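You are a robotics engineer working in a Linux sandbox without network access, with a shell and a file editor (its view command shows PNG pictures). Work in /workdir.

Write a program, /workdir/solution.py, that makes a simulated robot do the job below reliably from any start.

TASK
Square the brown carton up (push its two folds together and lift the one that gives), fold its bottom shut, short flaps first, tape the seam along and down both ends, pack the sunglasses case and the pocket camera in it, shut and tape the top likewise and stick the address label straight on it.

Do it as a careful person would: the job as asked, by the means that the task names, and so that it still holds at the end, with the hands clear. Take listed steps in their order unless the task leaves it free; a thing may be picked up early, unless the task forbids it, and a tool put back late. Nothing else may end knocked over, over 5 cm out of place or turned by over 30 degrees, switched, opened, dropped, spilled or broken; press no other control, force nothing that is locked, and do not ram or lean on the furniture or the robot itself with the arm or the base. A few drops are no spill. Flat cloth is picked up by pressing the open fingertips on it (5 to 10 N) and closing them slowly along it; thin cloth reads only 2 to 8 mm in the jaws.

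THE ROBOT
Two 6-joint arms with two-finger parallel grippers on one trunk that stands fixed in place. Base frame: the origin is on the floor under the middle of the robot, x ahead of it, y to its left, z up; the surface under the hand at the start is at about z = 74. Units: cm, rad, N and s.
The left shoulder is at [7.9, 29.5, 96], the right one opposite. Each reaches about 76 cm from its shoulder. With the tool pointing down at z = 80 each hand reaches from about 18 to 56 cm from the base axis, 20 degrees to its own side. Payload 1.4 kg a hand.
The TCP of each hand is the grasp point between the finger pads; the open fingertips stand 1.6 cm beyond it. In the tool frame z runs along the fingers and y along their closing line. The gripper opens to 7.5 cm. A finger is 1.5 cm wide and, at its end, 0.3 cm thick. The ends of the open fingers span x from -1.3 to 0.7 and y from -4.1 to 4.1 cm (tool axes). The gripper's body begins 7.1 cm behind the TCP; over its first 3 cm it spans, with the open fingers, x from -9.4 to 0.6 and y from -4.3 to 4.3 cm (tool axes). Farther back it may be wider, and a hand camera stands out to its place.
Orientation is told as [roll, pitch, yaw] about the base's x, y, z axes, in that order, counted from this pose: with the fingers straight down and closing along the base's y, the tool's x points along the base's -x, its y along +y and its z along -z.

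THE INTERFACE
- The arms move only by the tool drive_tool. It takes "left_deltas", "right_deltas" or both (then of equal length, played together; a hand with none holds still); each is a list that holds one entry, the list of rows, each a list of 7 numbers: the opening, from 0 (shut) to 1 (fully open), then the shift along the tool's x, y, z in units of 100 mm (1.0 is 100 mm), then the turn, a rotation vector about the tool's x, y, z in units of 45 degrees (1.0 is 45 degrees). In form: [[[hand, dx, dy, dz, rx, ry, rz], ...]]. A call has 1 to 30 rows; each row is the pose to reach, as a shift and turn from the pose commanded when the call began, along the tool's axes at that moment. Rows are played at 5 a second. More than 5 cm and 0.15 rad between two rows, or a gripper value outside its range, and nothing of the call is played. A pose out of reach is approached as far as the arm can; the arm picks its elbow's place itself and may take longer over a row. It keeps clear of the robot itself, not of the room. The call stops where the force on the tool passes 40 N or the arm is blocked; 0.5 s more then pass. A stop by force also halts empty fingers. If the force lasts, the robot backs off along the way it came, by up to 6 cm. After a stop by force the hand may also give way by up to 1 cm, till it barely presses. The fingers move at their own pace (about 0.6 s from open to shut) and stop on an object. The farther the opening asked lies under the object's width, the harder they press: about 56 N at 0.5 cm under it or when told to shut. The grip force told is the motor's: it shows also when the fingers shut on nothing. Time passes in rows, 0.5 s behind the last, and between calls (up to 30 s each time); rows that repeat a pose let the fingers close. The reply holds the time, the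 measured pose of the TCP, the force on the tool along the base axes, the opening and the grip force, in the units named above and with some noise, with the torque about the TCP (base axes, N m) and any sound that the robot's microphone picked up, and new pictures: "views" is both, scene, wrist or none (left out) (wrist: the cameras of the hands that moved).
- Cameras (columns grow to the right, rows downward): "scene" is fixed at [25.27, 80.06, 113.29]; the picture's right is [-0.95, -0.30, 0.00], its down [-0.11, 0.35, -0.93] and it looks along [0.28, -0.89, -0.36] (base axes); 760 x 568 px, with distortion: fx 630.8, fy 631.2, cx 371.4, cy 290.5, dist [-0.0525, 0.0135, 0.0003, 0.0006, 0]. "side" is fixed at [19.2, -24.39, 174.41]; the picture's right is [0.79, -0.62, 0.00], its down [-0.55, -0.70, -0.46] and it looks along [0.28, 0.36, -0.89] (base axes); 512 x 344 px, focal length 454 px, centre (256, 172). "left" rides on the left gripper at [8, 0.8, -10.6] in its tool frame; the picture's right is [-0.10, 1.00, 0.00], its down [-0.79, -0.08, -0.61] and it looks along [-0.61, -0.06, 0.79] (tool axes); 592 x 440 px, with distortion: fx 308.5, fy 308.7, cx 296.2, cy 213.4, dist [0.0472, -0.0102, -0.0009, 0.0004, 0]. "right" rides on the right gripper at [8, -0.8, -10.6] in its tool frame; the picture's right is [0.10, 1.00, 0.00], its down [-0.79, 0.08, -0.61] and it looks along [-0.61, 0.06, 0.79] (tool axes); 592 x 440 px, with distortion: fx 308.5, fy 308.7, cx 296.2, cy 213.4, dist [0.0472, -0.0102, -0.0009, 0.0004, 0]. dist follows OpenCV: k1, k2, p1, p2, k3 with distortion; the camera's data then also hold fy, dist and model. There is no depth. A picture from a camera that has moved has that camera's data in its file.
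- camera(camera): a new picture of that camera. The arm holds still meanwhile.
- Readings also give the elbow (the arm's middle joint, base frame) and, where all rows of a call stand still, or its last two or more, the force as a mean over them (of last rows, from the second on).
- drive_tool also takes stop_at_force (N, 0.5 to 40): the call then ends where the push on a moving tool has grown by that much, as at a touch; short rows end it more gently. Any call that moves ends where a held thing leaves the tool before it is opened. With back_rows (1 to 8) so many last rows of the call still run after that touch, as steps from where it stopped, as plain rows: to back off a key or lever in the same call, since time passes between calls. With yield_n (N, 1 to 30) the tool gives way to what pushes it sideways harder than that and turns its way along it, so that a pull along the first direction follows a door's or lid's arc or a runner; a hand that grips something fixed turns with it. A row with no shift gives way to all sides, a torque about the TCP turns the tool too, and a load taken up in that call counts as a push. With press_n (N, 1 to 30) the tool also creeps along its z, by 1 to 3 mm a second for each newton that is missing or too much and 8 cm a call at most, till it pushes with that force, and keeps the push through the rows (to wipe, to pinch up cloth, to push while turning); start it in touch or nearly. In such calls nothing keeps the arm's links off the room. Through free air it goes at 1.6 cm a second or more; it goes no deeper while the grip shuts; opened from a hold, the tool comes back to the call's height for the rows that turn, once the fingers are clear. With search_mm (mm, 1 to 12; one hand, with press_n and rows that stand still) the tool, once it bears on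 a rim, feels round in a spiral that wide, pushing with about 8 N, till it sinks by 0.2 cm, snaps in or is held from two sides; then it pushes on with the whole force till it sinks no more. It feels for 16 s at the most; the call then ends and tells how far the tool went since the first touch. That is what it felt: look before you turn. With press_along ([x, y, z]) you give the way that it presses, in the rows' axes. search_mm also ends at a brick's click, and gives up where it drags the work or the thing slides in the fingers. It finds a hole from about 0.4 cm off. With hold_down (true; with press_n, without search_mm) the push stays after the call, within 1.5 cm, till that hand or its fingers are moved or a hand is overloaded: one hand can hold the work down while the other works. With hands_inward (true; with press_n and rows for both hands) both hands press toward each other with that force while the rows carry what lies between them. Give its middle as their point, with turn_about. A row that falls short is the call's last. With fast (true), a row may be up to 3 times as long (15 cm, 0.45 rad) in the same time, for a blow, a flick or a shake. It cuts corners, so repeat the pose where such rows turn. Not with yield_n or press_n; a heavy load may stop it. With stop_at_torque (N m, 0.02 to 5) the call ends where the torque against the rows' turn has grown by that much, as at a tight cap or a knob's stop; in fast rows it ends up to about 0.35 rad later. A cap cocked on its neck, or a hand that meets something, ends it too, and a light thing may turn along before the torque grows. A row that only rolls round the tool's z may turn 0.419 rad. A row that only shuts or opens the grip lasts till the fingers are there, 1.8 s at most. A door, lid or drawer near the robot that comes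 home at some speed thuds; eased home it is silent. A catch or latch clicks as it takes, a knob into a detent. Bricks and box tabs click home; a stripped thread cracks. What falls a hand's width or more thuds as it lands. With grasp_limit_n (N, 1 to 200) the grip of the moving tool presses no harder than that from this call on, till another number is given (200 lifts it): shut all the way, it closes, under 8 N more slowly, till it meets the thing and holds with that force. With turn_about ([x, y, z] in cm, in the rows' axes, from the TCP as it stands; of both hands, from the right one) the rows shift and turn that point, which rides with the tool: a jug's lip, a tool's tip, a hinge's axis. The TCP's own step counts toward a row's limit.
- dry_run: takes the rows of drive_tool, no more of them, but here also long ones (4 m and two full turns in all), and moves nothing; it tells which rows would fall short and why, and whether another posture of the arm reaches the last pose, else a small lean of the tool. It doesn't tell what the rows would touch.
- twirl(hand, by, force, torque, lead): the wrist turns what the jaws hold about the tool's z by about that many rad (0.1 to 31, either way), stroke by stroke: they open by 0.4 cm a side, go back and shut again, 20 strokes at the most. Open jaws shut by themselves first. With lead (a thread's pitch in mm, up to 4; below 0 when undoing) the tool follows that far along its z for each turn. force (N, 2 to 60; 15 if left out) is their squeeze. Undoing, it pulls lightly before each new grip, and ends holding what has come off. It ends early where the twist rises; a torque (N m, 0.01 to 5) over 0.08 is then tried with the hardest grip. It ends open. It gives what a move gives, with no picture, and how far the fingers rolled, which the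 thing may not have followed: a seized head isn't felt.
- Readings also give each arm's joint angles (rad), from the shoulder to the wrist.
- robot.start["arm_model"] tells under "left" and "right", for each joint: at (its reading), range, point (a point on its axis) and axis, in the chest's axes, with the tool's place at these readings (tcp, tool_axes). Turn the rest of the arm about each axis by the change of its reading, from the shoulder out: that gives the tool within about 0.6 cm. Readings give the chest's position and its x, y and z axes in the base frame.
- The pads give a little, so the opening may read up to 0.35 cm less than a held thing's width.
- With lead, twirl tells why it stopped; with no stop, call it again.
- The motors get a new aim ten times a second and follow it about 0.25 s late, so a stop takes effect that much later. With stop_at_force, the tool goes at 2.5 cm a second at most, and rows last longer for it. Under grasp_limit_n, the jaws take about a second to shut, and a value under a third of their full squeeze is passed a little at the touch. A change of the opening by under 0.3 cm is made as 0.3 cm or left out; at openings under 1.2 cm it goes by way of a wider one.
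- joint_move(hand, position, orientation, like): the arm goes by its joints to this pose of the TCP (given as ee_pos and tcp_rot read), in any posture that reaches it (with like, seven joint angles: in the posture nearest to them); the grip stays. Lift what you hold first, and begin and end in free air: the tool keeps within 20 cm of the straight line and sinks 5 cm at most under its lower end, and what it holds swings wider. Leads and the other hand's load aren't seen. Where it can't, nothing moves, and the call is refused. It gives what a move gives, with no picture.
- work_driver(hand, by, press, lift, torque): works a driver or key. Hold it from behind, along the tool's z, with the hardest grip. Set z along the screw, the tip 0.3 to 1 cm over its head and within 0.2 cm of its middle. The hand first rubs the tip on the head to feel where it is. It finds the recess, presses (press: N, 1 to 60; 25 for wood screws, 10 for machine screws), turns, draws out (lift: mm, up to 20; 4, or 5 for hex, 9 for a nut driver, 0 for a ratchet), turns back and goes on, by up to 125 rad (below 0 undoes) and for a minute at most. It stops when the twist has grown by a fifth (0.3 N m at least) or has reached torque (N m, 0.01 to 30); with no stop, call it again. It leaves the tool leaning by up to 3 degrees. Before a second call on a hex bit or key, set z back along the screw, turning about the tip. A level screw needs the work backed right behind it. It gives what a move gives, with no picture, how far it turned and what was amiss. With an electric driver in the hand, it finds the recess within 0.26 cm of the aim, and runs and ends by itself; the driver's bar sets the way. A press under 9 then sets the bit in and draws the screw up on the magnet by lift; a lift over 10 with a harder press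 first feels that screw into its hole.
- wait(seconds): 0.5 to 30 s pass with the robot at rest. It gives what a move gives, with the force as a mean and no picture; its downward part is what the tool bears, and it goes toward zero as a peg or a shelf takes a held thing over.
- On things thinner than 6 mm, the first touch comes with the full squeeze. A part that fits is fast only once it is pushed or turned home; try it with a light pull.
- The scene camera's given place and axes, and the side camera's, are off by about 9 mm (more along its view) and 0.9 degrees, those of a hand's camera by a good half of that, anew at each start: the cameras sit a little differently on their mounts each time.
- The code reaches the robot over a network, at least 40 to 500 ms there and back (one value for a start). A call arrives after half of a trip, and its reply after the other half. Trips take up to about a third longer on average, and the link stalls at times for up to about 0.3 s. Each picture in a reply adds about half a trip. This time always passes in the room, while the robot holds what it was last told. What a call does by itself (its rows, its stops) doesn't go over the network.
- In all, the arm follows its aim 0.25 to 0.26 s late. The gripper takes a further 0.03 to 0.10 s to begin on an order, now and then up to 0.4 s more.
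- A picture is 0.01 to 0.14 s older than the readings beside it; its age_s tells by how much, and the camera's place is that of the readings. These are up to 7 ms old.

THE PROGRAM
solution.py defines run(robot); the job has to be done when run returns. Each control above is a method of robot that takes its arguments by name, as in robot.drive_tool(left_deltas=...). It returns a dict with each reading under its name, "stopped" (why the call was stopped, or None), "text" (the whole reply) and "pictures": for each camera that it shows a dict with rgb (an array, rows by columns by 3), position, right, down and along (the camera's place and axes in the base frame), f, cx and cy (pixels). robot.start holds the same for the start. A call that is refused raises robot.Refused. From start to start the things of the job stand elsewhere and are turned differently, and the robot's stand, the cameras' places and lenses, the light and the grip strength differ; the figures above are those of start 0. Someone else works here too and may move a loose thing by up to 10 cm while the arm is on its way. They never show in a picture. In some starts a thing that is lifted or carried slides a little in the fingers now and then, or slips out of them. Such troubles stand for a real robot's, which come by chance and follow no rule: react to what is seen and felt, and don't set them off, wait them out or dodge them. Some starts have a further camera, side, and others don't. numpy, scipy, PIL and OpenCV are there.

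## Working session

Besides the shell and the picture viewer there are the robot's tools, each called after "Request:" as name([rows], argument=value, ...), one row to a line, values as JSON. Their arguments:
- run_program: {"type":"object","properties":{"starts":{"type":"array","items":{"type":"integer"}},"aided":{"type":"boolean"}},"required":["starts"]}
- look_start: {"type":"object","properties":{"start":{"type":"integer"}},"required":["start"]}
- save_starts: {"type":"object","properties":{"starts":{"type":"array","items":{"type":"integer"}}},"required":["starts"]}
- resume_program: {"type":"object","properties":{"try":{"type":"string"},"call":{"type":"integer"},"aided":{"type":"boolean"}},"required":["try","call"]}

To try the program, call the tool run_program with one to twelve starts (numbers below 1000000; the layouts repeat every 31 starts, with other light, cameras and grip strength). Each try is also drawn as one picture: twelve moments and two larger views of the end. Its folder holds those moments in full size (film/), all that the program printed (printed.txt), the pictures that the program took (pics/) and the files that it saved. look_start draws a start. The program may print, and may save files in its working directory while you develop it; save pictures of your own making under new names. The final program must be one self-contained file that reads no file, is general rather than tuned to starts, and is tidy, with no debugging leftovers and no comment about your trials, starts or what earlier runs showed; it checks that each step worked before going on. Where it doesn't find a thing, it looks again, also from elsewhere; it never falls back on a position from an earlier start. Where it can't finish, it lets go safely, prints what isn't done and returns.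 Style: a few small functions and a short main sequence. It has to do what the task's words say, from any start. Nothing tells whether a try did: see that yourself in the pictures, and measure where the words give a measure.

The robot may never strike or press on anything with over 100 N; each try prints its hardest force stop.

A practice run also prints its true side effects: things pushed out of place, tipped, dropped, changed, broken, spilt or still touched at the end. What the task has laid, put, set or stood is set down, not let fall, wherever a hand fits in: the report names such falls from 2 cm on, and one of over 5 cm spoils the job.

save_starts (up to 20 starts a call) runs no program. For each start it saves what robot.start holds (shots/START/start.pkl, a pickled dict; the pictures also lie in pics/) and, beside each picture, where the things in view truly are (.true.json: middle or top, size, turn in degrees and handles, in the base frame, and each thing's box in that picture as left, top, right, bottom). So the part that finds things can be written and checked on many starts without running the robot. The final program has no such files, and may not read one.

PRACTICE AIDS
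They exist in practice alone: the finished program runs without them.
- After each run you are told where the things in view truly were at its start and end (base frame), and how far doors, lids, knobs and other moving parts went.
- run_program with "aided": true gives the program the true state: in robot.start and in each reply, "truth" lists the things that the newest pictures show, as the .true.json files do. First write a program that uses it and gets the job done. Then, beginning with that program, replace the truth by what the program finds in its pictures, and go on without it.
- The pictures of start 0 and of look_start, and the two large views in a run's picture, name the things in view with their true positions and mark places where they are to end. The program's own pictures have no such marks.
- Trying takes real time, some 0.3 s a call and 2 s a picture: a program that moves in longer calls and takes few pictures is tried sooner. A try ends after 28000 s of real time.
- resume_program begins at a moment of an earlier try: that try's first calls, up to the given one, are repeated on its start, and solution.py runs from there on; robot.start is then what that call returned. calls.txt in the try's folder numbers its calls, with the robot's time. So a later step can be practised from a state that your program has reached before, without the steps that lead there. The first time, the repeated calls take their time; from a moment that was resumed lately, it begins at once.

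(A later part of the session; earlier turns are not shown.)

```bash
cd /workdir && cat src/a_core.py src/b0_things.py
```

```text
"""Make up the brown carton, pack it, tape it shut and label it.

Units are cm, degrees and N, in the robot's base frame.
"""
import contextlib
import functools
import itertools
import re
from typing import NamedTuple

import cv2
import numpy as np
from scipy.ndimage import map_coordinates
from scipy.spatial.transform import Rotation

X, Y, Z = np.eye(3)
ZERO = np.zeros(3)
TABLE = 74.0


class Trouble(Exception):
    """A step did not work."""


def expect(condition, complaint):
    if not condition and not MOCK:
        raise Trouble(complaint)


# ---------------------------------------------------------------- geometry

def vec(*parts):
    return np.array(parts, float)


def norm(v):
    return float(np.linalg.norm(v))


def unit(v):
    return np.asarray(v, float) / norm(v)


def cosd(angle):
    return np.cos(np.radians(angle))


def sind(angle):
    return np.sin(np.radians(angle))


def wrap(angle, period=360):
    return (angle + period / 2) % period - period / 2


def heading(v):
    return float(np.degrees(np.arctan2(v[1], v[0])))


def turn(axis, angle):
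    x, y, z = axis
    K = np.array([[0, -z, y], [z, 0, -x], [-y, x, 0]])
    return np.eye(3) + sind(angle) * K + (1 - cosd(angle)) * K @ K


def rotvec(R):
    return Rotation.from_matrix(R).as_rotvec()


def matrix(rotation_vector):
    return Rotation.from_rotvec(rotation_vector).as_matrix()


class Frame(NamedTuple):
    """Where a thing is: a point of it and its axes."""
    p: np.ndarray
    R: np.ndarray

    def at(self, x=0.0, y=0.0, z=0.0):
        return self.p + self.R @ vec(x, y, z)

    def local(self, points):
        return (points - self.p) @ self.R

    def moved(self, x=0.0, y=0.0, z=0.0):
        return Frame(self.at(x, y, z), self.R)

    def turned(self, angle):
        return Frame(self.p, turn(Z, angle) @ self.R)

    def child(self, inner):
        """A frame that is given in this one's axes."""
        return Frame(self.at(*inner.p), self.R @ inner.R)

    def inverse(self):
        return Frame(-self.p @ self.R, self.R.T)

    def near(self, other, distance, angle):
        return norm((self.p - other.p)[:2]) < distance and abs(wrap(self.yaw - other.yaw)) < angle

    @property
    def yaw(self):
        return heading(self.R[:, 0])


def level(x, y, z, yaw):
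    return Frame(vec(x, y, z), turn(Z, yaw))


def nudge(numbers):
    """A frame from a shift and a rotation vector."""
    return Frame(numbers[:3], matrix(np.radians(numbers[3:])))


def camera_frame(picture):
    return Frame(vec(*picture["position"]), matrix(rotvec(np.column_stack([picture[axis] for axis in ("right", "down", "along")]))))


# ---------------------------------------------------------------- the arms

DOWN = np.diag([-1.0, 1.0, -1.0])
FINGERTIP, WRIST = vec(0, 0, 1.6), vec(-4.4, 0, -16.6)
UPPER_ARM, FOREARM, WRIST_LINK = 26.4, 25.23, 7.4
JOINT_LOW, JOINT_HIGH = vec(-140, -88, -20, -74.2, -88, -118), vec(140, 118, 161, 101.8, 88, 118)
JOINT_STIFFNESS = vec(140, 140, 140, 17.5, 17.5, 17.5)    # N cm per degree
ERROR_SPREAD = vec(0.6, 0.4, 0.5, 2, 1.2, 3, *[0.6] * 3, *[0.35] * 6)    # joint offsets, the arm's shift, the camera's shift and turn
WIDE, FULL_GRIP = 7.5, 200
DECK = (level(0, 0, 77, 0), vec(16.5, 60, 10))    # what the arms stand on
TABLE_TOP = (level(60, 0, TABLE - 5, 0), vec(45, 80, 5))
SHOULDERS = [(level(6, y, 100, 0), vec(6, 6, 14)) for y in (-30, 30)]


class Way(NamedTuple):
    """A pose for a hand's working point, with the jaws' opening and the force to push with."""
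    p: np.ndarray
    R: np.ndarray
    grip: float = None
    push: np.ndarray = ZERO

    def shifted(self, by):
        return self._replace(p=self.p + by)

    def jaws(self, grip):
        return self._replace(grip=grip)

    def pushing(self, push):
        return self._replace(push=push)


def tool(azimuth, lean, roll=0.0):
    """Tool axes with the fingers leaning from straight down to point toward an azimuth."""
    return turn(Z, azimuth) @ turn(Y, -lean) @ turn(Z, roll) @ DOWN


def shoulder(side):
    return vec(6, 30 * side, 96)


def arm_joints(side, tcp, R):
    """Joint angles for a pose, and by about how many degrees it lies within the arm's range."""
    wrist = tcp + R @ WRIST - shoulder(side)
    swing = heading(wrist)
    M = turn(Z, -swing) @ R @ DOWN
    pitch, roll = heading((M[2, 2], M[0, 2])), heading((M[1, 1], M[1, 0]))
    lean = -np.degrees(np.arcsin(np.clip(M[1, 2], -1, 1)))
    out, up = norm(wrist[:2]) - 2 + WRIST_LINK * sind(pitch), wrist[2] + WRIST_LINK * cosd(pitch)
    span = np.hypot(out, up)
    elbow = np.degrees(np.arccos(np.clip((span ** 2 - UPPER_ARM ** 2 - FOREARM ** 2) / (2 * UPPER_ARM * FOREARM), -1, 1)))
    lift = heading((up, out)) - heading((UPPER_ARM + FOREARM * cosd(elbow), FOREARM * sind(elbow)))
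    q = vec(swing, lift, elbow, pitch + 180 - lift - elbow, lean, roll)
    return q, min((q - JOINT_LOW).min(), (JOINT_HIGH - q).min(), 4 * (UPPER_ARM + FOREARM - span))


def arm_chain(side, q):
    """The pose for joint angles, with a point on each joint's axis and the axes."""
    A = turn(Z, q[0])
    points = [shoulder(side), shoulder(side) + 2 * A[:, 0]]
    for length, slope in zip((UPPER_ARM, FOREARM, WRIST_LINK), np.cumsum(q[1:4])):
        points.append(points[-1] + length * A @ turn(Y, slope)[:, 2])
    B = A @ turn(Y, q[1:4].sum() - 180)
    C = B @ turn(X, q[4])
    R = C @ turn(Z, q[5]) @ DOWN
    axes = [Z, A[:, 1], A[:, 1], A[:, 1], B[:, 0], C[:, 2]]
    return points[-1] - R @ WRIST, R, np.array(points + points[-1:]), np.array(axes)


def beads(start, end, radius, count):
    return np.column_stack([np.linspace(start, end, count), np.full(count, radius)])


def hand_beads(side, opening):
    """Balls (x, y, z, radius in tool axes) that fill the gripper, its camera and the wrist."""
    parts = [beads((-4.4, 0, -10), (-4.4, 0, -19), 3.0, 4), beads((1, 0, -10), (8, 0, -11), 1.0, 4),
             [(8.4, 0.8 * side, -11.2, 1.8)], beads((-8, 0, -7.2), (-0.8, 0, -7.2), 1.4, 4)]
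    for s in (-1, 1):
        plate, finger = s * max(3.1, opening / 2 + 1.3), s * (opening / 2 + 0.2)
        parts += [beads((-8, plate, -7.2), (-0.8, plate, -7.2), 1.4, 4),
                  beads((-0.3, finger, 0), (-0.5, finger + 0.5 * s, -5), 0.6, 4), [(0, finger, 1.3, 0.2)],
                  beads((-1.9, finger, 0), (-8.4, finger + 0.5 * s, -5.5), 0.6, 6)]
    return np.vstack(parts)


def clearance(balls, blocks):
    """The least distance from balls to blocks, each a frame and its half sizes."""
    least = np.inf
    for frame, half in blocks:
        d = np.abs(frame.local(balls[:, :3])) - half
        least = min(least, (np.linalg.norm(d.clip(0), axis=1) + d.max(1).clip(None, 0) - balls[:, 3]).min())
    return least


def gap_between(balls, others):
    return (np.linalg.norm(balls[:, None, :3] - others[:, :3], axis=2) - balls[:, 3:] - others[:, 3]).min()


class Hand:
    """One arm: what it reads, what it was last told, and the point of it that does the work."""

    def __init__(self, rig, name, side):
        self.rig, self.name, self.side = rig, name, side
        self.point, self.load, self.load_at = FINGERTIP, 0.0, ZERO
        self.way, self.aside = Way(ZERO, DOWN, WIDE), False
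        self.errors = np.zeros(len(ERROR_SPREAD))
        self.grey = None    # the table as the hand's camera shows it
        self.read(rig.robot.start)
        self.mount = self.reading.inverse().child(camera_frame(rig.robot.start["pictures"][name]))
        self.resync()

    @property
    def other(self):
        return self.rig.hands[self.side > 0]

    def read(self, reply):
        self.reading = Frame(vec(*reply[self.name + "_ee_pos"]), Rotation.from_euler("xyz", reply[self.name + "_tcp_rot"]).as_matrix() @ DOWN)
        self.tcp, self.R = self.bent(self.reading, self.errors[:6], self.errors[6:9])
        self.opening = reply[self.name + "_gripper_width"]

    def bent(self, pose, angles, shift):
        """A pose of the tool after each joint has turned a little and the whole arm has shifted."""
        q = arm_joints(self.side, *pose)[0]
        (p0, R0), (p1, R1) = arm_chain(self.side, q)[:2], arm_chain(self.side, q + angles)[:2]
        return Frame(pose.p + p1 - p0 + shift, R1 @ R0.T @ pose.R)

    def camera(self, reading, errors):
        """Where the hand's camera truly is at a reading of the tool."""
        return self.bent(reading, errors[:6], errors[6:9]).child(self.mount).child(nudge(errors[9:]))

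    def look(self):
        return View(self, self.rig.call("camera", camera=self.name)["pictures"][self.name])

    @property
    def p(self):
        return self.tcp + self.R @ self.point

    def resync(self):
        """After a stop the robot counts from where the hand is."""
        self.sent, self.bias = self.reading, ZERO
        self.way = Way(self.p, self.R, self.way.grip)

    def work_with(self, point=FINGERTIP, load=0.0, load_at=ZERO):
        """From now on ways are for this point (tool axes), and the arm bears this load."""
        self.way = self.way.shifted(self.way.R @ (point - self.point))
        self.point, self.load, self.load_at = point, load, load_at

    def joints(self, way):
        return arm_joints(self.side, way.p - way.R @ self.point, way.R)

    def balls(self, way):
        """Balls that fill the hand at a way, and the wrist's motor that stands out behind it."""
        balls = hand_beads(self.side, way.grip or 0.0)
        _, _, points, axes = arm_chain(self.side, self.joints(way)[0])
        return np.vstack([np.column_stack([(balls[:, :3] - self.point) @ way.R.T + way.p, balls[:, 3]]),
                          beads(points[4] + 3 * axes[4], points[4] + 7.6 * axes[4], 2.9, 3)])

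    def forearm(self, way):
        points = arm_chain(self.side, self.joints(way)[0])[2]
        return np.vstack([beads(points[2], points[3], 3.5, 8), beads(points[3], points[4], 3.5, 3)])

    def ease(self, ways, blocks=()):
        """1 if the ways are well in reach and clear of the blocks, under 0 if they are not at all."""
        return min(1.0, *(min(self.joints(w)[1] / 10, clearance(self.balls(w), [DECK, *blocks])) for w in ways))

    def command(self, way):
        """The pose to ask for, so that the soft joints come to rest at the way and push as it says."""
        tcp, R, points, axes = arm_chain(self.side, self.joints(way)[0])
        torque = np.cross(axes, tcp + R @ self.point - points) @ way.push
        torque += np.cross(axes, tcp + R @ self.load_at - points) @ Z * self.load
        return self.bent(Frame(way.p - way.R @ self.point, way.R), torque / JOINT_STIFFNESS - self.errors[:6], self.bias - self.errors[6:9])

    def between(self, a, b, share, by_joints):
        if by_joints:
            tcp, R = arm_chain(self.side, (1 - share) * self.joints(a)[0] + share * self.joints(b)[0])[:2]
            return Way(tcp + R @ self.point, R, b.grip)
        R = a.R @ matrix(share * rotvec(a.R.T @ b.R))
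        return Way(a.p + share * (b.p - a.p), R, b.grip, a.push + share * (b.push - a.push))

    def rows_needed(self, a, b, step, by_joints):
        poses = [self.command(self.between(a, b, share, by_joints)) for share in np.linspace(0, 1, 5)]
        rates = [max(norm(p - p0) / step, norm(rotvec(R0.T @ R)) / 0.13) for (p0, R0), (p, R) in zip(poses, poses[1:])]
        return max(1, int(np.ceil(4 * max(rates))))

    def send(self, poses):
        """The poses as rows, which count from the pose that was sent last."""
        (p0, R0), self.sent = self.sent, poses[-1][:2]
        return [[[float(grip / WIDE), *(R0.T @ (p - p0) / 10).tolist(), *(rotvec(R0.T @ R) * 4 / np.pi).tolist()] for p, R, grip in poses]]

    def miss(self, firmly=False):
        """By how much the hand is off its way. Unless firmly, the direction it pushes in is left out."""
        miss = self.way.p - self.p
        return miss if firmly or not self.way.push.any() else miss - miss @ unit(self.way.push) * unit(self.way.push)

    def move(self, *ways, **options):
        return self.rig.move({self: list(ways)}, **options)

    def settle(self, way, **options):
        return self.rig.settle({self: way}, **options)

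    def set_jaws(self, grip, **options):
        return self.move(self.way.jaws(grip), hold=2, **options)

    def holds(self, width, within):
        """Whether the jaws come to rest on something of this width."""
        before = np.inf
        while self.opening < before - 0.05:
            before = self.opening
            self.rig.call("wait", seconds=0.5)
        return abs(self.opening - width) < within

    def back_off(self, by):
        """Stop pushing, without dragging along what the hand touches, and move away."""
        self.bias, here = ZERO, Way(self.p, self.way.R)
        self.move(here, here, here.shifted(by), step=2)


class Rig:
    """Both arms, moved along ways."""

    def __init__(self, robot):
        self.robot, self.heard, self.moves = robot, "", 0
        self.left, self.right = self.hands = Hand(self, "left", 1), Hand(self, "right", -1)

    def call(self, name, **arguments):
        try:
            reply = getattr(self.robot, name)(**arguments)
        except self.robot.Refused as refusal:
            raise Trouble(str(refusal)) from refusal
        self.heard += f" {reply.get('heard') or ''}"
        if "left_ee_pos" in reply:
            for hand in self.hands:
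                hand.read(reply)
        return reply

    def has_heard(self, sound):
        """Whether there was such a sound since this was last asked."""
        heard, self.heard = self.heard, ""
        return sound in heard

    def move(self, plans, step=3.5, hold=0, steer=0.0, firmly=False, by_joints=False, **options):
        """Play each hand's ways together. With steer, that share of the miss is made up for from then on."""
        plans = {hand: [ways] if isinstance(ways, Way) else ways for hand, ways in plans.items()}
        rows = {hand: [] for hand in plans}
        for k in range(max(map(len, plans.values()))):
            goals = {hand: ways[min(k, len(ways) - 1)] for hand, ways in plans.items()}
            goals = {hand: way.jaws(hand.way.grip) if way.grip is None else way for hand, way in goals.items()}
            count = max(hand.rows_needed(hand.way, goal, step, by_joints) for hand, goal in goals.items())
            for hand, goal in goals.items():
                rows[hand] += [hand.between(hand.way, goal, (i + 1) / count, by_joints) for i in range(count)]
                hand.way = goal
        went = self.play({hand: ways + ways[-1:] * hold for hand, ways in rows.items()}, options)
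        for hand in plans:
            hand.bias = np.clip(hand.bias + steer * hand.miss(firmly), -3, 3)
        return went

    def play(self, rows, options):
        """Tells whether all rows were in reach."""
        rows = {hand: self.within_limits(hand, ways) for hand, ways in rows.items()}
        length, self.moves = max(map(len, rows.values())), self.moves + 1
        for first in range(0, length, 30):
            parts = {hand: (poses + poses[-1:] * length)[first:min(first + 30, length)] for hand, poses in rows.items()}
            reply = self.call("drive_tool", **{hand.name + "_deltas": hand.send(part) for hand, part in parts.items()}, **options)
            fell_short = re.search(r"out of reach.*?row (\d+)", reply["text"])
            for hand, part in parts.items():
                if reply["stopped"] or fell_short:
                    hand.resync()
                if fell_short and not reply["stopped"]:
                    hand.sent = part[int(fell_short[1]) - 1][:2]
            expect(not reply["stopped"], reply["stopped"])
            if fell_short:
                return False
        return True

    @staticmethod
    def within_limits(hand, ways):
        """The poses to send for these ways, with more put in where a step would be too long."""
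        poses, (p0, R0) = [], hand.sent
        for way in ways:
            p, R = hand.command(way)
            swing = rotvec(R0.T @ R)
            count = int(max(norm(p - p0) / 4.8, norm(swing) / 0.145)) + 1
            poses += [(p0 + (p - p0) * i / count, R0 @ matrix(swing * i / count), way.grip) for i in range(1, count + 1)]
            p0, R0 = p, R
        return poses

    def settle(self, goals, within=0.2, tries=3, firmly=False, **options):
        """Go to the ways and correct until the readings agree with them."""
        for _ in range(tries):
            if not self.move(goals, hold=1, steer=0.8, firmly=firmly, **options):
                return False
            if all(norm(hand.miss(firmly)) < within for hand in goals):
                break
        return True

    def travel(self, plans, must_arrive=True):
        """A long way through free air."""
        if all(norm(way.p - hand.way.p) + norm(way.R - hand.way.R) < 0.01 and way.grip == hand.way.grip for hand, way in plans.items()):
            return
        for hand in plans:
            hand.bias = ZERO
        expect(self.move(plans, by_joints=True) or not must_arrive, "an arm fell short of its way")
        for hand in plans:
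            if not hand.load and (norm(hand.miss()) > 1 or norm(rotvec(hand.R.T @ hand.way.R)) > 0.05):
                self.call("wait", seconds=1)
                hand.resync()


def easiest(options, ease):
    """The first of the options that is easy enough, or else the easiest."""
    best, best_ease = None, -np.inf
    for option in options:
        value = ease(*option)
        if value > best_ease:
            best, best_ease = option, value
        if value >= 1:
            break
    return best



# ---------------------------------------------------------------- the things

LONG, SHORT, HIGH, FLAP, BOARD = 20.0, 14.0, 10.1, 7.0, 0.35    # the carton
CARTON = vec(SHORT / 2 + BOARD, LONG / 2 + BOARD, HIGH / 2 + BOARD)
CARTON_SLACK = (4, 6, 6, 6, 6)    # degrees that its walls and flaps may stand otherwise than expected
TRAY_TOP, TRAY, GUN_BOARD = TABLE + 1.2, vec(16.5, 8.5, 0.6), vec(16.5, 7.5, 0.6)
LABEL_LENGTH, LABEL_WIDTH, LABEL_HEIGHT = 11.4, 7.6, TRAY_TOP + 7.5
SIZES = {"case": vec(5.2, 14, 3.8), "camera": vec(5.6, 9.6, 3.4), "label": vec(LABEL_LENGTH, LABEL_WIDTH, 0.2)}
ROLL, ROLLER, HANDLE = vec(4.1, 1.0, 0), vec(14.2, -5.1, 0), vec(-6, -1.7, -0.8)    # on the tape gun
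ROLLER_RADIUS, GUN_HEIGHT, GUN_WEIGHT = 1.15, TRAY_TOP + 2.9, 4.9
TAPING_YAW = -42.0
```

```bash
cd /workdir && cat src/b1_sight.py src/b2_models.py src/b3_job.py
```

```text
# ---------------------------------------------------------------- seeing

# Each colour is a line between two shades (log red/green, log blue/green), a width, and a range of log brightness against the table's.
COLOURS = {"card": ((0.20, -0.42), (0.38, -0.80), 0.19, -1.7, 1), "tape": ((0.38, -0.74), (0.72, -1.60), 0.22, -2.2, 1),
           "red": ((0.60, 0.10), (1.30, 0.25), 0.35, -2.6, 1), "blue": ((-0.35, 0.36), (-0.65, 0.60), 0.27, -2.0, 1),
           "green": ((-0.18, -0.03), (-0.36, -0.10), 0.13, -1.7, 1), "white": ((-0.03, 0.06), (0.06, -0.12), 0.16, -0.25, 1),
           "dark": ((0.0, 0.06), (0.05, -0.08), 0.10, -5, -0.35)}
FINGERS = np.array([(0, 440), (0, 320), (185, 155), (235, 155), (235, 325), (345, 325), (345, 150), (400, 150), (592, 320), (592, 440)])


def soft(value):
    """A smooth step from 0 to 1 where the value turns positive."""
    return 0.5 + 0.5 * np.tanh(value)


def sample(image, pixels):
    """The values of an image at pixels (column, row), and 0 outside it."""
    return map_coordinates(image, (pixels[..., 1], pixels[..., 0]), order=1)


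class Part(NamedTuple):
    """A convex piece of a thing."""
    colour: str
    corners: np.ndarray


def corners_of(parts):
    return np.vstack([part.corners for part in parts])


class Edges(NamedTuple):
    """Points on an outline, as mixes of the parts' corners, and where a picture shows them."""
    mix: np.ndarray
    normal: np.ndarray
    pixel: np.ndarray
    weight: np.ndarray
    in_sight: np.ndarray

    def misses(self, view, corners):
        return ((view.project(self.mix @ corners) - self.pixel) * self.normal).sum(1) * self.weight

    def agreeing(self, view, corners):
        """Which share of the outline lies on the edges, if enough of it is in sight."""
        hits = (self.weight > 0) & (abs(self.misses(view, corners)) < 1.6)
        return hits @ self.in_sight / max(self.in_sight.sum(), 0.6 * len(hits), 1)


class View:
    """A picture from a hand's camera, free of distortion and of colour cast, with the place it was taken from."""

    def __init__(self, hand, picture):
        self.hand, self.reading = hand, camera_frame(picture).child(hand.mount.inverse())
        self.camera, self.maps = hand.camera(self.reading, hand.errors), {}
        self.focal, self.centre = vec(picture["f"], picture.get("fy", picture["f"])), vec(picture["cx"], picture["cy"])
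        lens = np.column_stack([np.diag(self.focal), self.centre]).tolist() + [[0, 0, 1]]
        self.rgb = cv2.undistort(np.asarray(picture["rgb"], np.uint8), np.array(lens), vec(*picture.get("dist", [0] * 5)))
        levels = np.log(cv2.GaussianBlur(self.rgb.astype(np.float32), (0, 0), 0.7) + 3)
        shade, light = levels[..., ::2] - levels[..., 1:2], levels[..., 1]
        if hand.grey is None:
            pale = (light > np.percentile(light, 60)) & (np.abs(shade).max(2) < 0.25)
            hand.grey = np.median(shade[pale], 0), np.median(light[pale])
        self.shade, self.light = shade - hand.grey[0], light - hand.grey[1]
        fingers = cv2.fillPoly(np.zeros(light.shape, np.uint8), [FINGERS], 1) & (self.light < -0.6)
        self.clear = cv2.erode(np.float32(self.rgb.any(2) & ~fingers.astype(bool)), np.ones((5, 5)))

    def likeness(self, colour):
        if colour not in self.maps:
            a, b, width, darkest, lightest = map(np.float32, COLOURS[colour])
            share = ((self.shade - a) @ (b - a) / ((b - a) @ (b - a))).clip(0, 1)
            off = np.linalg.norm(self.shade - a - share[..., None] * (b - a), axis=2)
            likeness = soft(3 - 3 * off / width) * soft(6 * (self.light - darkest)) * soft(6 * (lightest - self.light))
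            printed = colour == "white"
            self.maps[colour] = cv2.morphologyEx(likeness, cv2.MORPH_CLOSE, np.ones((7, 7))) if printed else likeness
        return self.maps[colour]

    def project(self, points):
        local = self.camera.local(points)
        return self.centre + self.focal * local[..., :2] / local[..., 2:].clip(1.5)

    def share(self, colour, points):
        """How many of the points show a colour, and how many are in sight."""
        pixels = self.project(points)
        in_sight = sample(self.clear, pixels)
        return vec((sample(self.likeness(colour), pixels) * in_sight).sum(), in_sight.sum())

    def outline(self, parts, colour, spacing):
        """Points along the outline of the parts of a colour, as mixes of corners, and their outward normals."""
        corners, mixes, normals, first = corners_of(parts), [], [], 0
        pixels, single, covered = self.project(corners), np.eye(len(corners)), np.zeros(self.light.shape, np.uint8)
        for part in parts:
            if part.colour == colour:
                ring = first + cv2.convexHull(np.float32(pixels[first:first + len(part.corners)]), returnPoints=False)[:, 0]
                cv2.fillConvexPoly(covered, np.int32(16 * pixels[ring]), 1, shift=4)
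                for a, b in zip(ring, np.roll(ring, -1)):
                    count = int(norm(corners[b] - corners[a]) / spacing + 0.7)
                    shares = (np.arange(count)[:, None] + 0.5) / max(count, 1)
                    mixes.append((1 - shares) * single[a] + shares * single[b])
                    normals += [unit((pixels[b] - pixels[a])[::-1] * (1, -1))] * count
            first += len(part.corners)
        mix, normal = np.vstack(mixes), np.reshape(normals, (-1, 2))
        outer = sample(np.float32(covered), self.project(mix @ corners) + 2.5 * normal) < 0.3
        return mix[outer], normal[outer]

    def agreement(self, parts, shifts):
        """For each shift of the parts, how much of their outline has their colour inside it and not outside."""
        total = 0
        for colour in {part.colour for part in parts}:
            mix, normal = self.outline(parts, colour, 1.6)
            pixels, likeness = self.project(mix @ corners_of(parts) + shifts[:, None]), cv2.blur(self.likeness(colour), (5, 5))
            inside, outside = sample(likeness, pixels - 6 * normal), sample(likeness, pixels + 6 * normal)
            total = total + ((inside * (1.3 - outside) - 0.3) * sample(self.clear, pixels + 6 * normal)).sum(1)
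        return total

    def edges(self, parts, reach):
        """Where, within some pixels of the parts' outline, their colour ends."""
        found, steps = [], np.arange(-reach - 2, reach + 2.1, 0.5)
        for colour in {part.colour for part in parts}:
            mix, normal = self.outline(parts, colour, 0.7)
            pixel, offsets = self.project(mix @ corners_of(parts)), steps[4:-4]
            inside, clear = (sample(image, pixel[:, None] + steps[:, None] * normal[:, None]) for image in (self.likeness(colour), self.clear))
            fall = (inside[:, :-8] - inside[:, 8:]).clip(0) * clear[:, 8:]
            best = (fall * np.exp(-0.5 * (offsets / reach) ** 2)).argmax(1)
            slope = (inside[:, 3:-5] - inside[:, 5:-3]).clip(0) * (abs(offsets - offsets[best, None]) <= 2) + 1e-9
            strength = fall[np.arange(len(best)), best]
            found.append((mix, normal, pixel + (slope @ offsets / slope.sum(1))[:, None] * normal, strength * (strength > 0.35), clear.min(1)))
        return Edges(*map(np.concatenate, zip(*found)))


def solve(misses, start, guess, spread, scale, rounds=2):
    """The numbers that make the misses least, keeping within about spread of the guess and making light of misses over scale."""
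    numbers, spread = np.array(start, float), np.array(spread, float)
    for _ in range(rounds):
        now, step = misses(numbers), np.zeros(len(numbers))
        slopes = np.column_stack([(misses(numbers + 1e-3 * change) - now) * 1e3 for change in np.diag(spread)])
        for _ in range(4):
            trust = slopes.T / (scale ** 2 + (now + slopes @ step) ** 2)
            step = -np.linalg.solve(trust @ slopes + np.eye(len(step)), trust @ now + (numbers - guess) / spread)
        numbers = numbers + step * spread
    return numbers


def fit(scene, guess, spread, views, reaches=(12, 8, 5, 3, 3)):
    """Change a scene's numbers until its outline lies on the edges in the views. Tells them, and which share of it does in each view."""
    numbers = guess
    for reach in reaches:
        edges = [view.edges(scene(numbers), reach) for view in views]

        def misses(trial):
            corners = corners_of(scene(trial))
            return np.concatenate([found.misses(view, corners) for found, view in zip(edges, views)])
        numbers = solve(misses, numbers, guess, spread, reach / 4)
    corners = corners_of(scene(numbers))
    return numbers, vec(*(found.agreeing(view, corners) for found, view in zip(edges, views)))


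def search(model, guess, views, span, turns, shapes=((),)):
    """The frame within a span of the guess, turned by one of the turns, and the shape with which a model agrees best with the views."""
    shifts = np.array(list(itertools.product(np.arange(-span, span + 0.1), np.arange(-span, span + 0.1), [0])))
    options = list(itertools.product(map(guess.turned, turns), shapes))
    scores = np.array([sum(view.agreement(model(frame, *shape), shifts) for view in views) for frame, shape in options])
    option, shift = np.unravel_index(scores.argmax(), scores.shape)
    frame, shape = options[option]
    return Frame(frame.p + shifts[shift], frame.R), shape


def locate(model, guess, views, span=11, turns=range(-30, 31, 6), shapes=((),), slack=()):
    """Where a thing stands level near a guess, its shape's numbers, and how much of its outline the best view shows there."""
    def place(numbers):
        return level(*numbers[:2], guess.p[2], numbers[2])
    rough, shape = search(model, guess, views, span, turns, shapes)
    numbers, shares = fit(lambda numbers: model(place(numbers), *numbers[3:]), np.r_[rough.p[:2], rough.yaw, shape], np.r_[1, 1, 3, slack], views)
    return place(numbers), numbers[3:], shares.max()


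# ---------------------------------------------------------------- what the things look like

def block(colour, frame, xs, ys, zs):
    return Part(colour, frame.p + np.array(list(itertools.product(xs, ys, zs))) @ frame.R.T)


def disc(colour, frame, radius, zs):
    return Part(colour, np.array([frame.at(radius * cosd(angle), radius * sind(angle), z) for angle in range(0, 360, 15) for z in zs]))


def rounded(colour, frame, size, bevel):
    corners = [block(colour, frame, *np.outer(size / 2 - bevel * (1 - axis), (-1, 1))).corners for axis in (X, Y, Z)]
    return Part(colour, np.vstack(corners))


def tube_parts(tube, angle=2, foot=FLAP):
    """The carton lying on its front wall, opened by an angle. Its frame is under that wall's middle; foot is its far end's length."""
    def panel(y, z, slope, width, half, layer):
        frame = Frame(tube.at(0, y, z), tube.R @ turn(X, -slope))
        return [block("card", frame, (-half, half), (-width, 0), layer),
                block("card", frame, (-half - FLAP, half + foot), (BOARD - width, -BOARD), layer)]
    under, over = (-BOARD, 0), (0, BOARD)
    bottom = [block("card", tube, (HIGH / 2,), (-LONG / 2, LONG / 2), (0, SHORT))] if foot < FLAP else []
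    return (panel(LONG / 2, BOARD, 0, LONG, HIGH / 2, under) + panel(-LONG / 2, BOARD, angle, SHORT, HIGH / 2 - BOARD, under)
            + panel(LONG / 2, BOARD, angle, SHORT, HIGH / 2 - BOARD, over)
            + panel(LONG / 2 - SHORT * cosd(angle), BOARD + SHORT * sind(angle), 0, LONG, HIGH / 2, over) + bottom)


def carton_parts(box, shear, *angles):
    """The upright carton. Its frame lies amid the upper hinges; the angles are its left, right, far and near flap's."""
    across = turn(Z, shear)
    slant = np.column_stack([across[:, 0], Y, Z])
    parts = [block("card", Frame(box.p, box.R @ slant), (-CARTON[0], CARTON[0]), (-CARTON[1], CARTON[1]), (max(TABLE - box.p[2], BOARD - HIGH - FLAP), -BOARD / 2))]
    sides = [(across @ turn(Z, 90 * end), end * LONG / 2 * Y - BOARD * Z, SHORT) for end in (1, -1)]
    sides += [(turn(Z, 90 - 90 * end), end * SHORT / 2 * across[:, 0], LONG) for end in (1, -1)]
    for (outward, hinge, width), angle in zip(sides, angles):
        flap = box.child(Frame(hinge, outward @ turn(Y, -angle)))
        parts.append(block("card", flap, (0, BOARD), (BOARD - width / 2, width / 2 - BOARD), (0, FLAP)))
    return parts


def gun_parts(gun):
    """The tape gun's handle and hub."""
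    return [rounded("blue", gun.moved(-8.32, -1.69), vec(13.15, 2.14, 3.34), 0.38), disc("blue", gun.moved(*ROLL), 3.56, (2.5,))]


def tape_parts(gun):
    """The tape on the gun, from its roll to the roller."""
    return [Part("tape", corners_of([disc("tape", gun.moved(*middle), radius, (-2.4, 2.4)) for middle, radius in ((ROLL, 5.4), (ROLLER, ROLLER_RADIUS))]))]


def case_parts(case):
    return [rounded("red", case, SIZES["case"], 0.6)]


def camera_parts(camera):
    """The pocket camera's body, lens ring and flash."""
    return [block("dark", camera, (-2.7, 2.7), (-4.7, 4.7), (-1.7, 0.7)), disc("white", camera.moved(0, -1.3), 2.0, (1.6,)),
            block("white", camera, (0.6, 1.6), (2.05, 3.75), (0.8,))]


def label_parts(label, start=-LABEL_LENGTH / 2):
    return [block("white", label, (start, LABEL_LENGTH / 2), (-LABEL_WIDTH / 2, LABEL_WIDTH / 2), (0,))]


def feeder_parts(label):
    return label_parts(label) + [block("dark", label, (-2.9, 8.4), (-5.9, 5.9), (-7.5, -0.2))]


MODELS = {"tape gun": gun_parts, "case": case_parts, "camera": camera_parts, "label": feeder_parts}


def on_tray(tray):
    """Where to begin looking for the case, the pocket camera and the label."""
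    return {"case": tray.moved(-4.5, 0, 2.5), "camera": tray.moved(-12.8, 0, 2.3), "label": tray.moved(7.3, 0, 8.1)}


def tray_parts(tray):
    things = on_tray(tray)
    return [block("green", tray, (-15.8, 15.8), (-7.8, 7.8), (TRAY[2],))] + case_parts(things["case"]) + feeder_parts(things["label"])


# ---------------------------------------------------------------- finding the things

def viewing_way(point, azimuth, slant, distance, roll=0.0):
    """A pose that has a point in the free half of the hand's picture."""
    sight = tool(azimuth, slant, roll)
    R = sight @ turn(Y, 17)
    return Way(point - distance * sight[:, 2] + R @ vec(-8, 0, 12.2), R, WIDE)


def safe_to_look(job, hand, way):
    """Whether a hand can go to a way, well over the things on the table and away from the robot itself."""
    q, margin = hand.joints(way)
    if margin < 9 or q[2] > 116:
        return False
    balls = hand.balls(way)
    return ((balls[:, 2] - balls[:, 3]).min() > 92 and balls[:, 0].max() < 56 and clearance(balls, SHOULDERS) > 2
            and clearance(balls, job.carton_space()) > 2 and gap_between(balls, hand.other.balls(rest_way(hand.other, 15))) > 6)


def varied_viewpoints(job, hand, point, count):
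    """Poses to see a point from that differ as much as they can in every joint, in the order of the wrist's roll."""
    options = itertools.product(range(-180, 180, 20), (20, 35, 50, 62), (36, 46), (-90, -45, 0, 45, 90))
    ways = [way for way in (viewing_way(point, *option) for option in options) if safe_to_look(job, hand, way)]
    angles = np.array([hand.joints(way)[0] for way in ways])
    scaled, chosen = angles / angles.std(0), [0]
    while len(chosen) < count:
        chosen.append(np.linalg.norm(scaled[:, None] - scaled[chosen], axis=2).min(1).argmax())
    return [ways[k] for k in sorted(chosen, key=lambda k: angles[k, 5])]


def next_viewpoint(job, hands, point, views):
    """The handiest hand and pose to see a point from, well away from where the views were taken."""
    options = itertools.product(range(-120, 121, 15), (-4, 8, 20, 32, 44, 56), (30, 36, 44, 52), (0, -45, 45))
    for (aside, *more), hand in itertools.product(sorted(options, key=lambda option: abs(option - vec(0, 30, 44, 0)) @ (1, 2, 2, 0.7)), hands):
        way = viewing_way(point, heading(point - shoulder(hand.side)) + aside, *more)
        if all(norm(way.p - view.reading.at(*FINGERTIP)) > 9 for view in views[-3:]) and safe_to_look(job, hand, way):
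            return hand, way
    return hands[0], rest_way(hands[0], -10)


def view_from(job, hand, way):
    job.rig.travel({hand: way, hand.other: rest_way(hand.other, 15)}, must_arrive=False)
    return take_views(job.rig, [hand])


def take_views(rig, hands):
    rig.call("wait", seconds=0.6)
    return [hand.look() for hand in hands]


def calibrate(rig, views, flat):
    """Work out the arms' errors from views of the flat carton. Tells where it lies and how well each view agrees."""
    def sighting(view):
        """The carton's edges in one view, wherever the arm's errors have put them."""
        rough = search(tube_parts, flat, [view], 7, range(-12, 13, 3))[0]

        def scene(numbers):
            return tube_parts(rough.child(nudge(numbers)))
        return view.edges(scene(fit(scene, np.zeros(6), (2, 2, 1, 3, 3, 3), [view])[0]), 3)

    def scene(numbers):
        for view in views:
            view.camera = view.hand.camera(view.reading, numbers[3:].reshape(2, -1)[int(view.hand.side < 0)])
        return corners_of(tube_parts(level(*numbers[:2], TABLE, numbers[2])))

    def misses(numbers):
        corners = scene(numbers)
        return np.concatenate([found.misses(view, corners) for found, view in zip(edges, views)])
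    spread = np.r_[10, 10, 20, ERROR_SPREAD, ERROR_SPREAD] / 4    # edge points share their errors, so they count for less
    numbers = guess = np.r_[flat.p[:2], flat.yaw, np.zeros(len(spread) - 3)]
    edges = [sighting(view) for view in views]
    for scale in (20, 6, 2, 0.7, 0.7):
        numbers = solve(misses, numbers, guess, spread, scale, rounds=1)
        corners, flat = scene(numbers), level(*numbers[:2], TABLE, numbers[2])
        if scale <= 2:
            edges = [view.edges(tube_parts(flat), 3 + scale) for view in views]
    for hand, errors in zip(rig.hands, numbers[3:].reshape(2, -1)):
        hand.errors = errors
    return flat, vec(*(found.agreeing(view, corners) for found, view in zip(edges, views)))



def table_edge(views):
    """How far ahead of the robot the pale table begins."""
    xs = np.arange(14, 42, 0.5)
    rows = [np.linspace((x, -15, TABLE), (x, 40, TABLE), 100) for x in xs]
    pale, in_sight = np.transpose([sum(view.share("white", row) for view in views) for row in rows])
    shares = pale / (in_sight + 20)
    return xs[(shares[3:] - shares[:-3]).argmax()] + 0.75


class Job:
    """The robot, and what it knows of the things on the table."""

    def __init__(self, robot):
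        self.rig = Rig(robot)
        self.carton = self.gun = self.gun_home = self.gun_board = self.tray = self.feeder = self.leaflet = self.edge = self.spot = self.tape_spot = self.label = None
        self.loose = {}    # what still lies on the tray
        self.opened = 2.0    # the angle between the carton's walls
        self.flaps = np.zeros(4)    # how far the left, right, far and near flap are folded in
        self.carton_seen_at = None    # after how many moves

    def is_shut(self):
        return self.flaps[2:].min() > 80

    def carton_space(self):
        """A block that holds the carton and its flaps."""
        if self.carton is None:
            return []
        top = self.carton.p[2] + (FLAP * cosd(self.flaps.min()) if self.carton.p[2] > TABLE else SHORT * sind(self.opened) + 1)
        return [(level(*self.carton.p[:2], TABLE, self.carton.yaw), vec(13, 13, top - TABLE))]

    def blocks(self, *but):
        """What the hands have to keep clear of."""
        blocks = [*self.boards(), (self.leaflet, vec(5, 26, 15)),
                  (self.feeder.moved(2.9, 0, -3.8), vec(5.4, 5.9, 3.75)), (self.feeder.moved(-2.85, 0, -0.15), vec(0.35, 4.8, 0.1))]
        blocks += [(frame, SIZES[name] / 2) for name, frame in self.loose.items() if name not in but]
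        blocks += [(Frame(self.gun.at(*ROLL), turn(Z, angle)), vec(4.9, 2.7, 2.9)) for angle in (0, 60, 120)]
        return blocks + [(self.gun.moved(-9.3, -1.7), vec(6, 1.1, 1.7)), (self.gun.moved(11, -3.5), vec(4.3, 2.8, 2.9))]

    def boards(self):
        return [(self.tray, TRAY), (self.gun_board, GUN_BOARD)]

    def room_around(self, spot, half):
        """How far a rectangle on the table is from the tray and the tape gun's board."""
        grid = itertools.product(np.linspace(-half[0], half[0], 7), np.linspace(-half[1], half[1], 9), TRAY[2:])
        return clearance(np.pad(spot.p + np.array(list(grid)) @ spot.R.T, ((0, 0), (0, 1))), self.boards())

    def is_free(self, spot, from_edge, from_tray):
        """Whether the carton can stand on a spot."""
        return spot.p[0] >= self.edge + from_edge and self.room_around(spot, CARTON) > from_tray

    def free_spot(self, x, yaw):
        """The place nearest to the robot's middle where the carton can stand."""
        return easiest([(level(x, y, TABLE, yaw),) for y in np.arange(0, 20, 0.5)], lambda spot: self.is_free(spot, 0, 2.5))[0]

    def find(self, what, model, guess, hands, enough=0.62, **options):
        """Look for a thing from one place after another, till it is plain or two looks agree. Two hands look first from where they rest."""
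        views, aim = [], guess
        for _ in range(7):
            views += view_from(self, *next_viewpoint(self, hands, aim.p, views)) if views or len(hands) == 1 else take_views(self.rig, hands)
            frame, shape, share = locate(model, guess, views[-3:], **options)
            self.seen(what, frame, shape, share, views[-3:], model)
            if share > enough or share > 0.45 and aim is not guess and frame.near(aim, 0.7, 4):
                self.rig.travel({hand: rest_way(hand) for hand in self.rig.hands})
                return frame, shape, views[-3:]
            aim = frame if share > 0.35 else guess
        raise Trouble(f"the {what} was not found")

    def find_lying(self, angles, foot=FLAP):
        """Where the carton lies, and how far it is open: about one of the angles."""
        if self.carton_seen_at != self.rig.moves:
            self.carton, (self.opened,), _ = self.find("lying carton", functools.partial(tube_parts, foot=foot), level(*self.carton.p[:2], TABLE, self.carton.yaw),
                                                       self.rig.hands, shapes=[(angle,) for angle in angles], slack=(3,))
            self.carton_seen_at = self.rig.moves
        return self.carton

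    def find_upright(self):
        """Where the carton stands. A flap that plainly stands otherwise than expected is noted."""
        if self.carton_seen_at != self.rig.moves:
            self.carton, shape, views = self.find("carton", carton_parts, self.carton, self.rig.hands, shapes=[(0, *self.flaps)], slack=CARTON_SLACK)
            self.carton_seen_at = self.rig.moves
            for k, others in enumerate([] if self.is_shut() else [(0, 28, 86)] * 2 + [(0, 52)] * 2):
                angles = (shape[k + 1], *others)
                scores = [sum(view.agreement(carton_parts(self.carton, *shape[:k + 1], angle, *shape[k + 2:]), ZERO[None])[0] for view in views) for angle in angles]
                if max(scores) > scores[0] + 7:
                    self.flaps[k] = angles[np.argmax(scores)]
                    self.note("FLAP", k, vec(*scores))
        return self.carton

    def find_gun(self):
        self.gun = self.find("tape gun", gun_parts, self.gun, [self.rig.left], 0.75)[0]
        return self.gun

    def find_loose(self, name):
        self.loose[name] = self.find(name, MODELS[name], self.loose[name], [self.rig.right], span=13, turns=range(-48, 49, 6))[0]
        return self.loose[name]

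    def last_look(self, hand, what, frame):
        """Where the hand that is about to take a thing sees it, unless it has been moved."""
        views = [hand.look()]
        (near, _, share), (anywhere, _, best) = locate(MODELS[what], frame, views, 1, (0,)), locate(MODELS[what], frame, views)
        self.seen(what, near, (), share, views, MODELS[what])
        expect(best < max(0.5, share + 0.05) or anywhere.near(frame, 2, 10), f"the {what} has been moved")
        return near if share > 0.5 else frame

    def find_hanging_label(self, hand, guess):
        def label(numbers):
            return guess.moved(BENDS_AT).child(nudge(numbers)).moved(-BENDS_AT)
        views = take_views(self.rig, [hand])
        numbers, shares = fit(lambda numbers: label_parts(label(numbers), BENDS_AT), np.zeros(6), (0.6, 0.6, 0.4, 8, 8, 8), views, (20, 14, 8, 5, 3))
        self.seen("hanging", label(numbers), numbers, shares[0], views, lambda frame, *_: label_parts(frame, BENDS_AT))
        expect(shares[0] > 0.25, "the label is not in the jaws")
        return label(numbers)


def get_to_know_arms(job):
    """Find the flat carton and use it to work out the arms' errors. Tells the views that were taken of it."""
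    rig = job.rig
    rig.travel({hand: above(hand, hand.way, 103) for hand in rig.hands})
    for swing in (-40, -25, -55):
        rig.travel({hand: rest_way(hand, swing) for hand in rig.hands})
        flat = search(tube_parts, level(45, 20, TABLE, 0), take_views(rig, rig.hands), 18, range(-40, 41, 5))[0]
        views = [view for hand in rig.hands for way in varied_viewpoints(job, hand, flat.at(0, -SHORT / 2), 9) for view in view_from(job, hand, way)]
        job.carton, shares = calibrate(rig, views, flat)
        job.note("calibrated", (shares * 100).round(), *(hand.errors for hand in rig.hands))
        if np.median(shares) > 0.6:
            return views
    raise Trouble("the flat carton was not found")


def survey(job):
    job.edge = table_edge(get_to_know_arms(job))
    job.gun = job.find("tape gun", gun_parts, level(45, 41, GUN_HEIGHT, 0), [job.rig.left], 0.75, span=16)[0]
    job.gun_board = job.gun.moved(0.7, 0, TABLE + TRAY[2] - GUN_HEIGHT)
    job.tray = job.find("tray", tray_parts, level(48, -23, TABLE + TRAY[2], 0), [job.rig.right], 0.5, span=20, turns=range(0, 360, 10))[0]
    job.loose = on_tray(job.tray)
    job.feeder = job.loose["label"]
    job.leaflet = level(max(60, job.carton.p[0] + 15) + 5, job.carton.p[1] - SHORT / 2, TABLE, 0)
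    job.spot, job.tape_spot = job.free_spot(max(36, job.edge + 8.5), 0), job.free_spot(max(38.5, job.edge + 10.5), TAPING_YAW)
```

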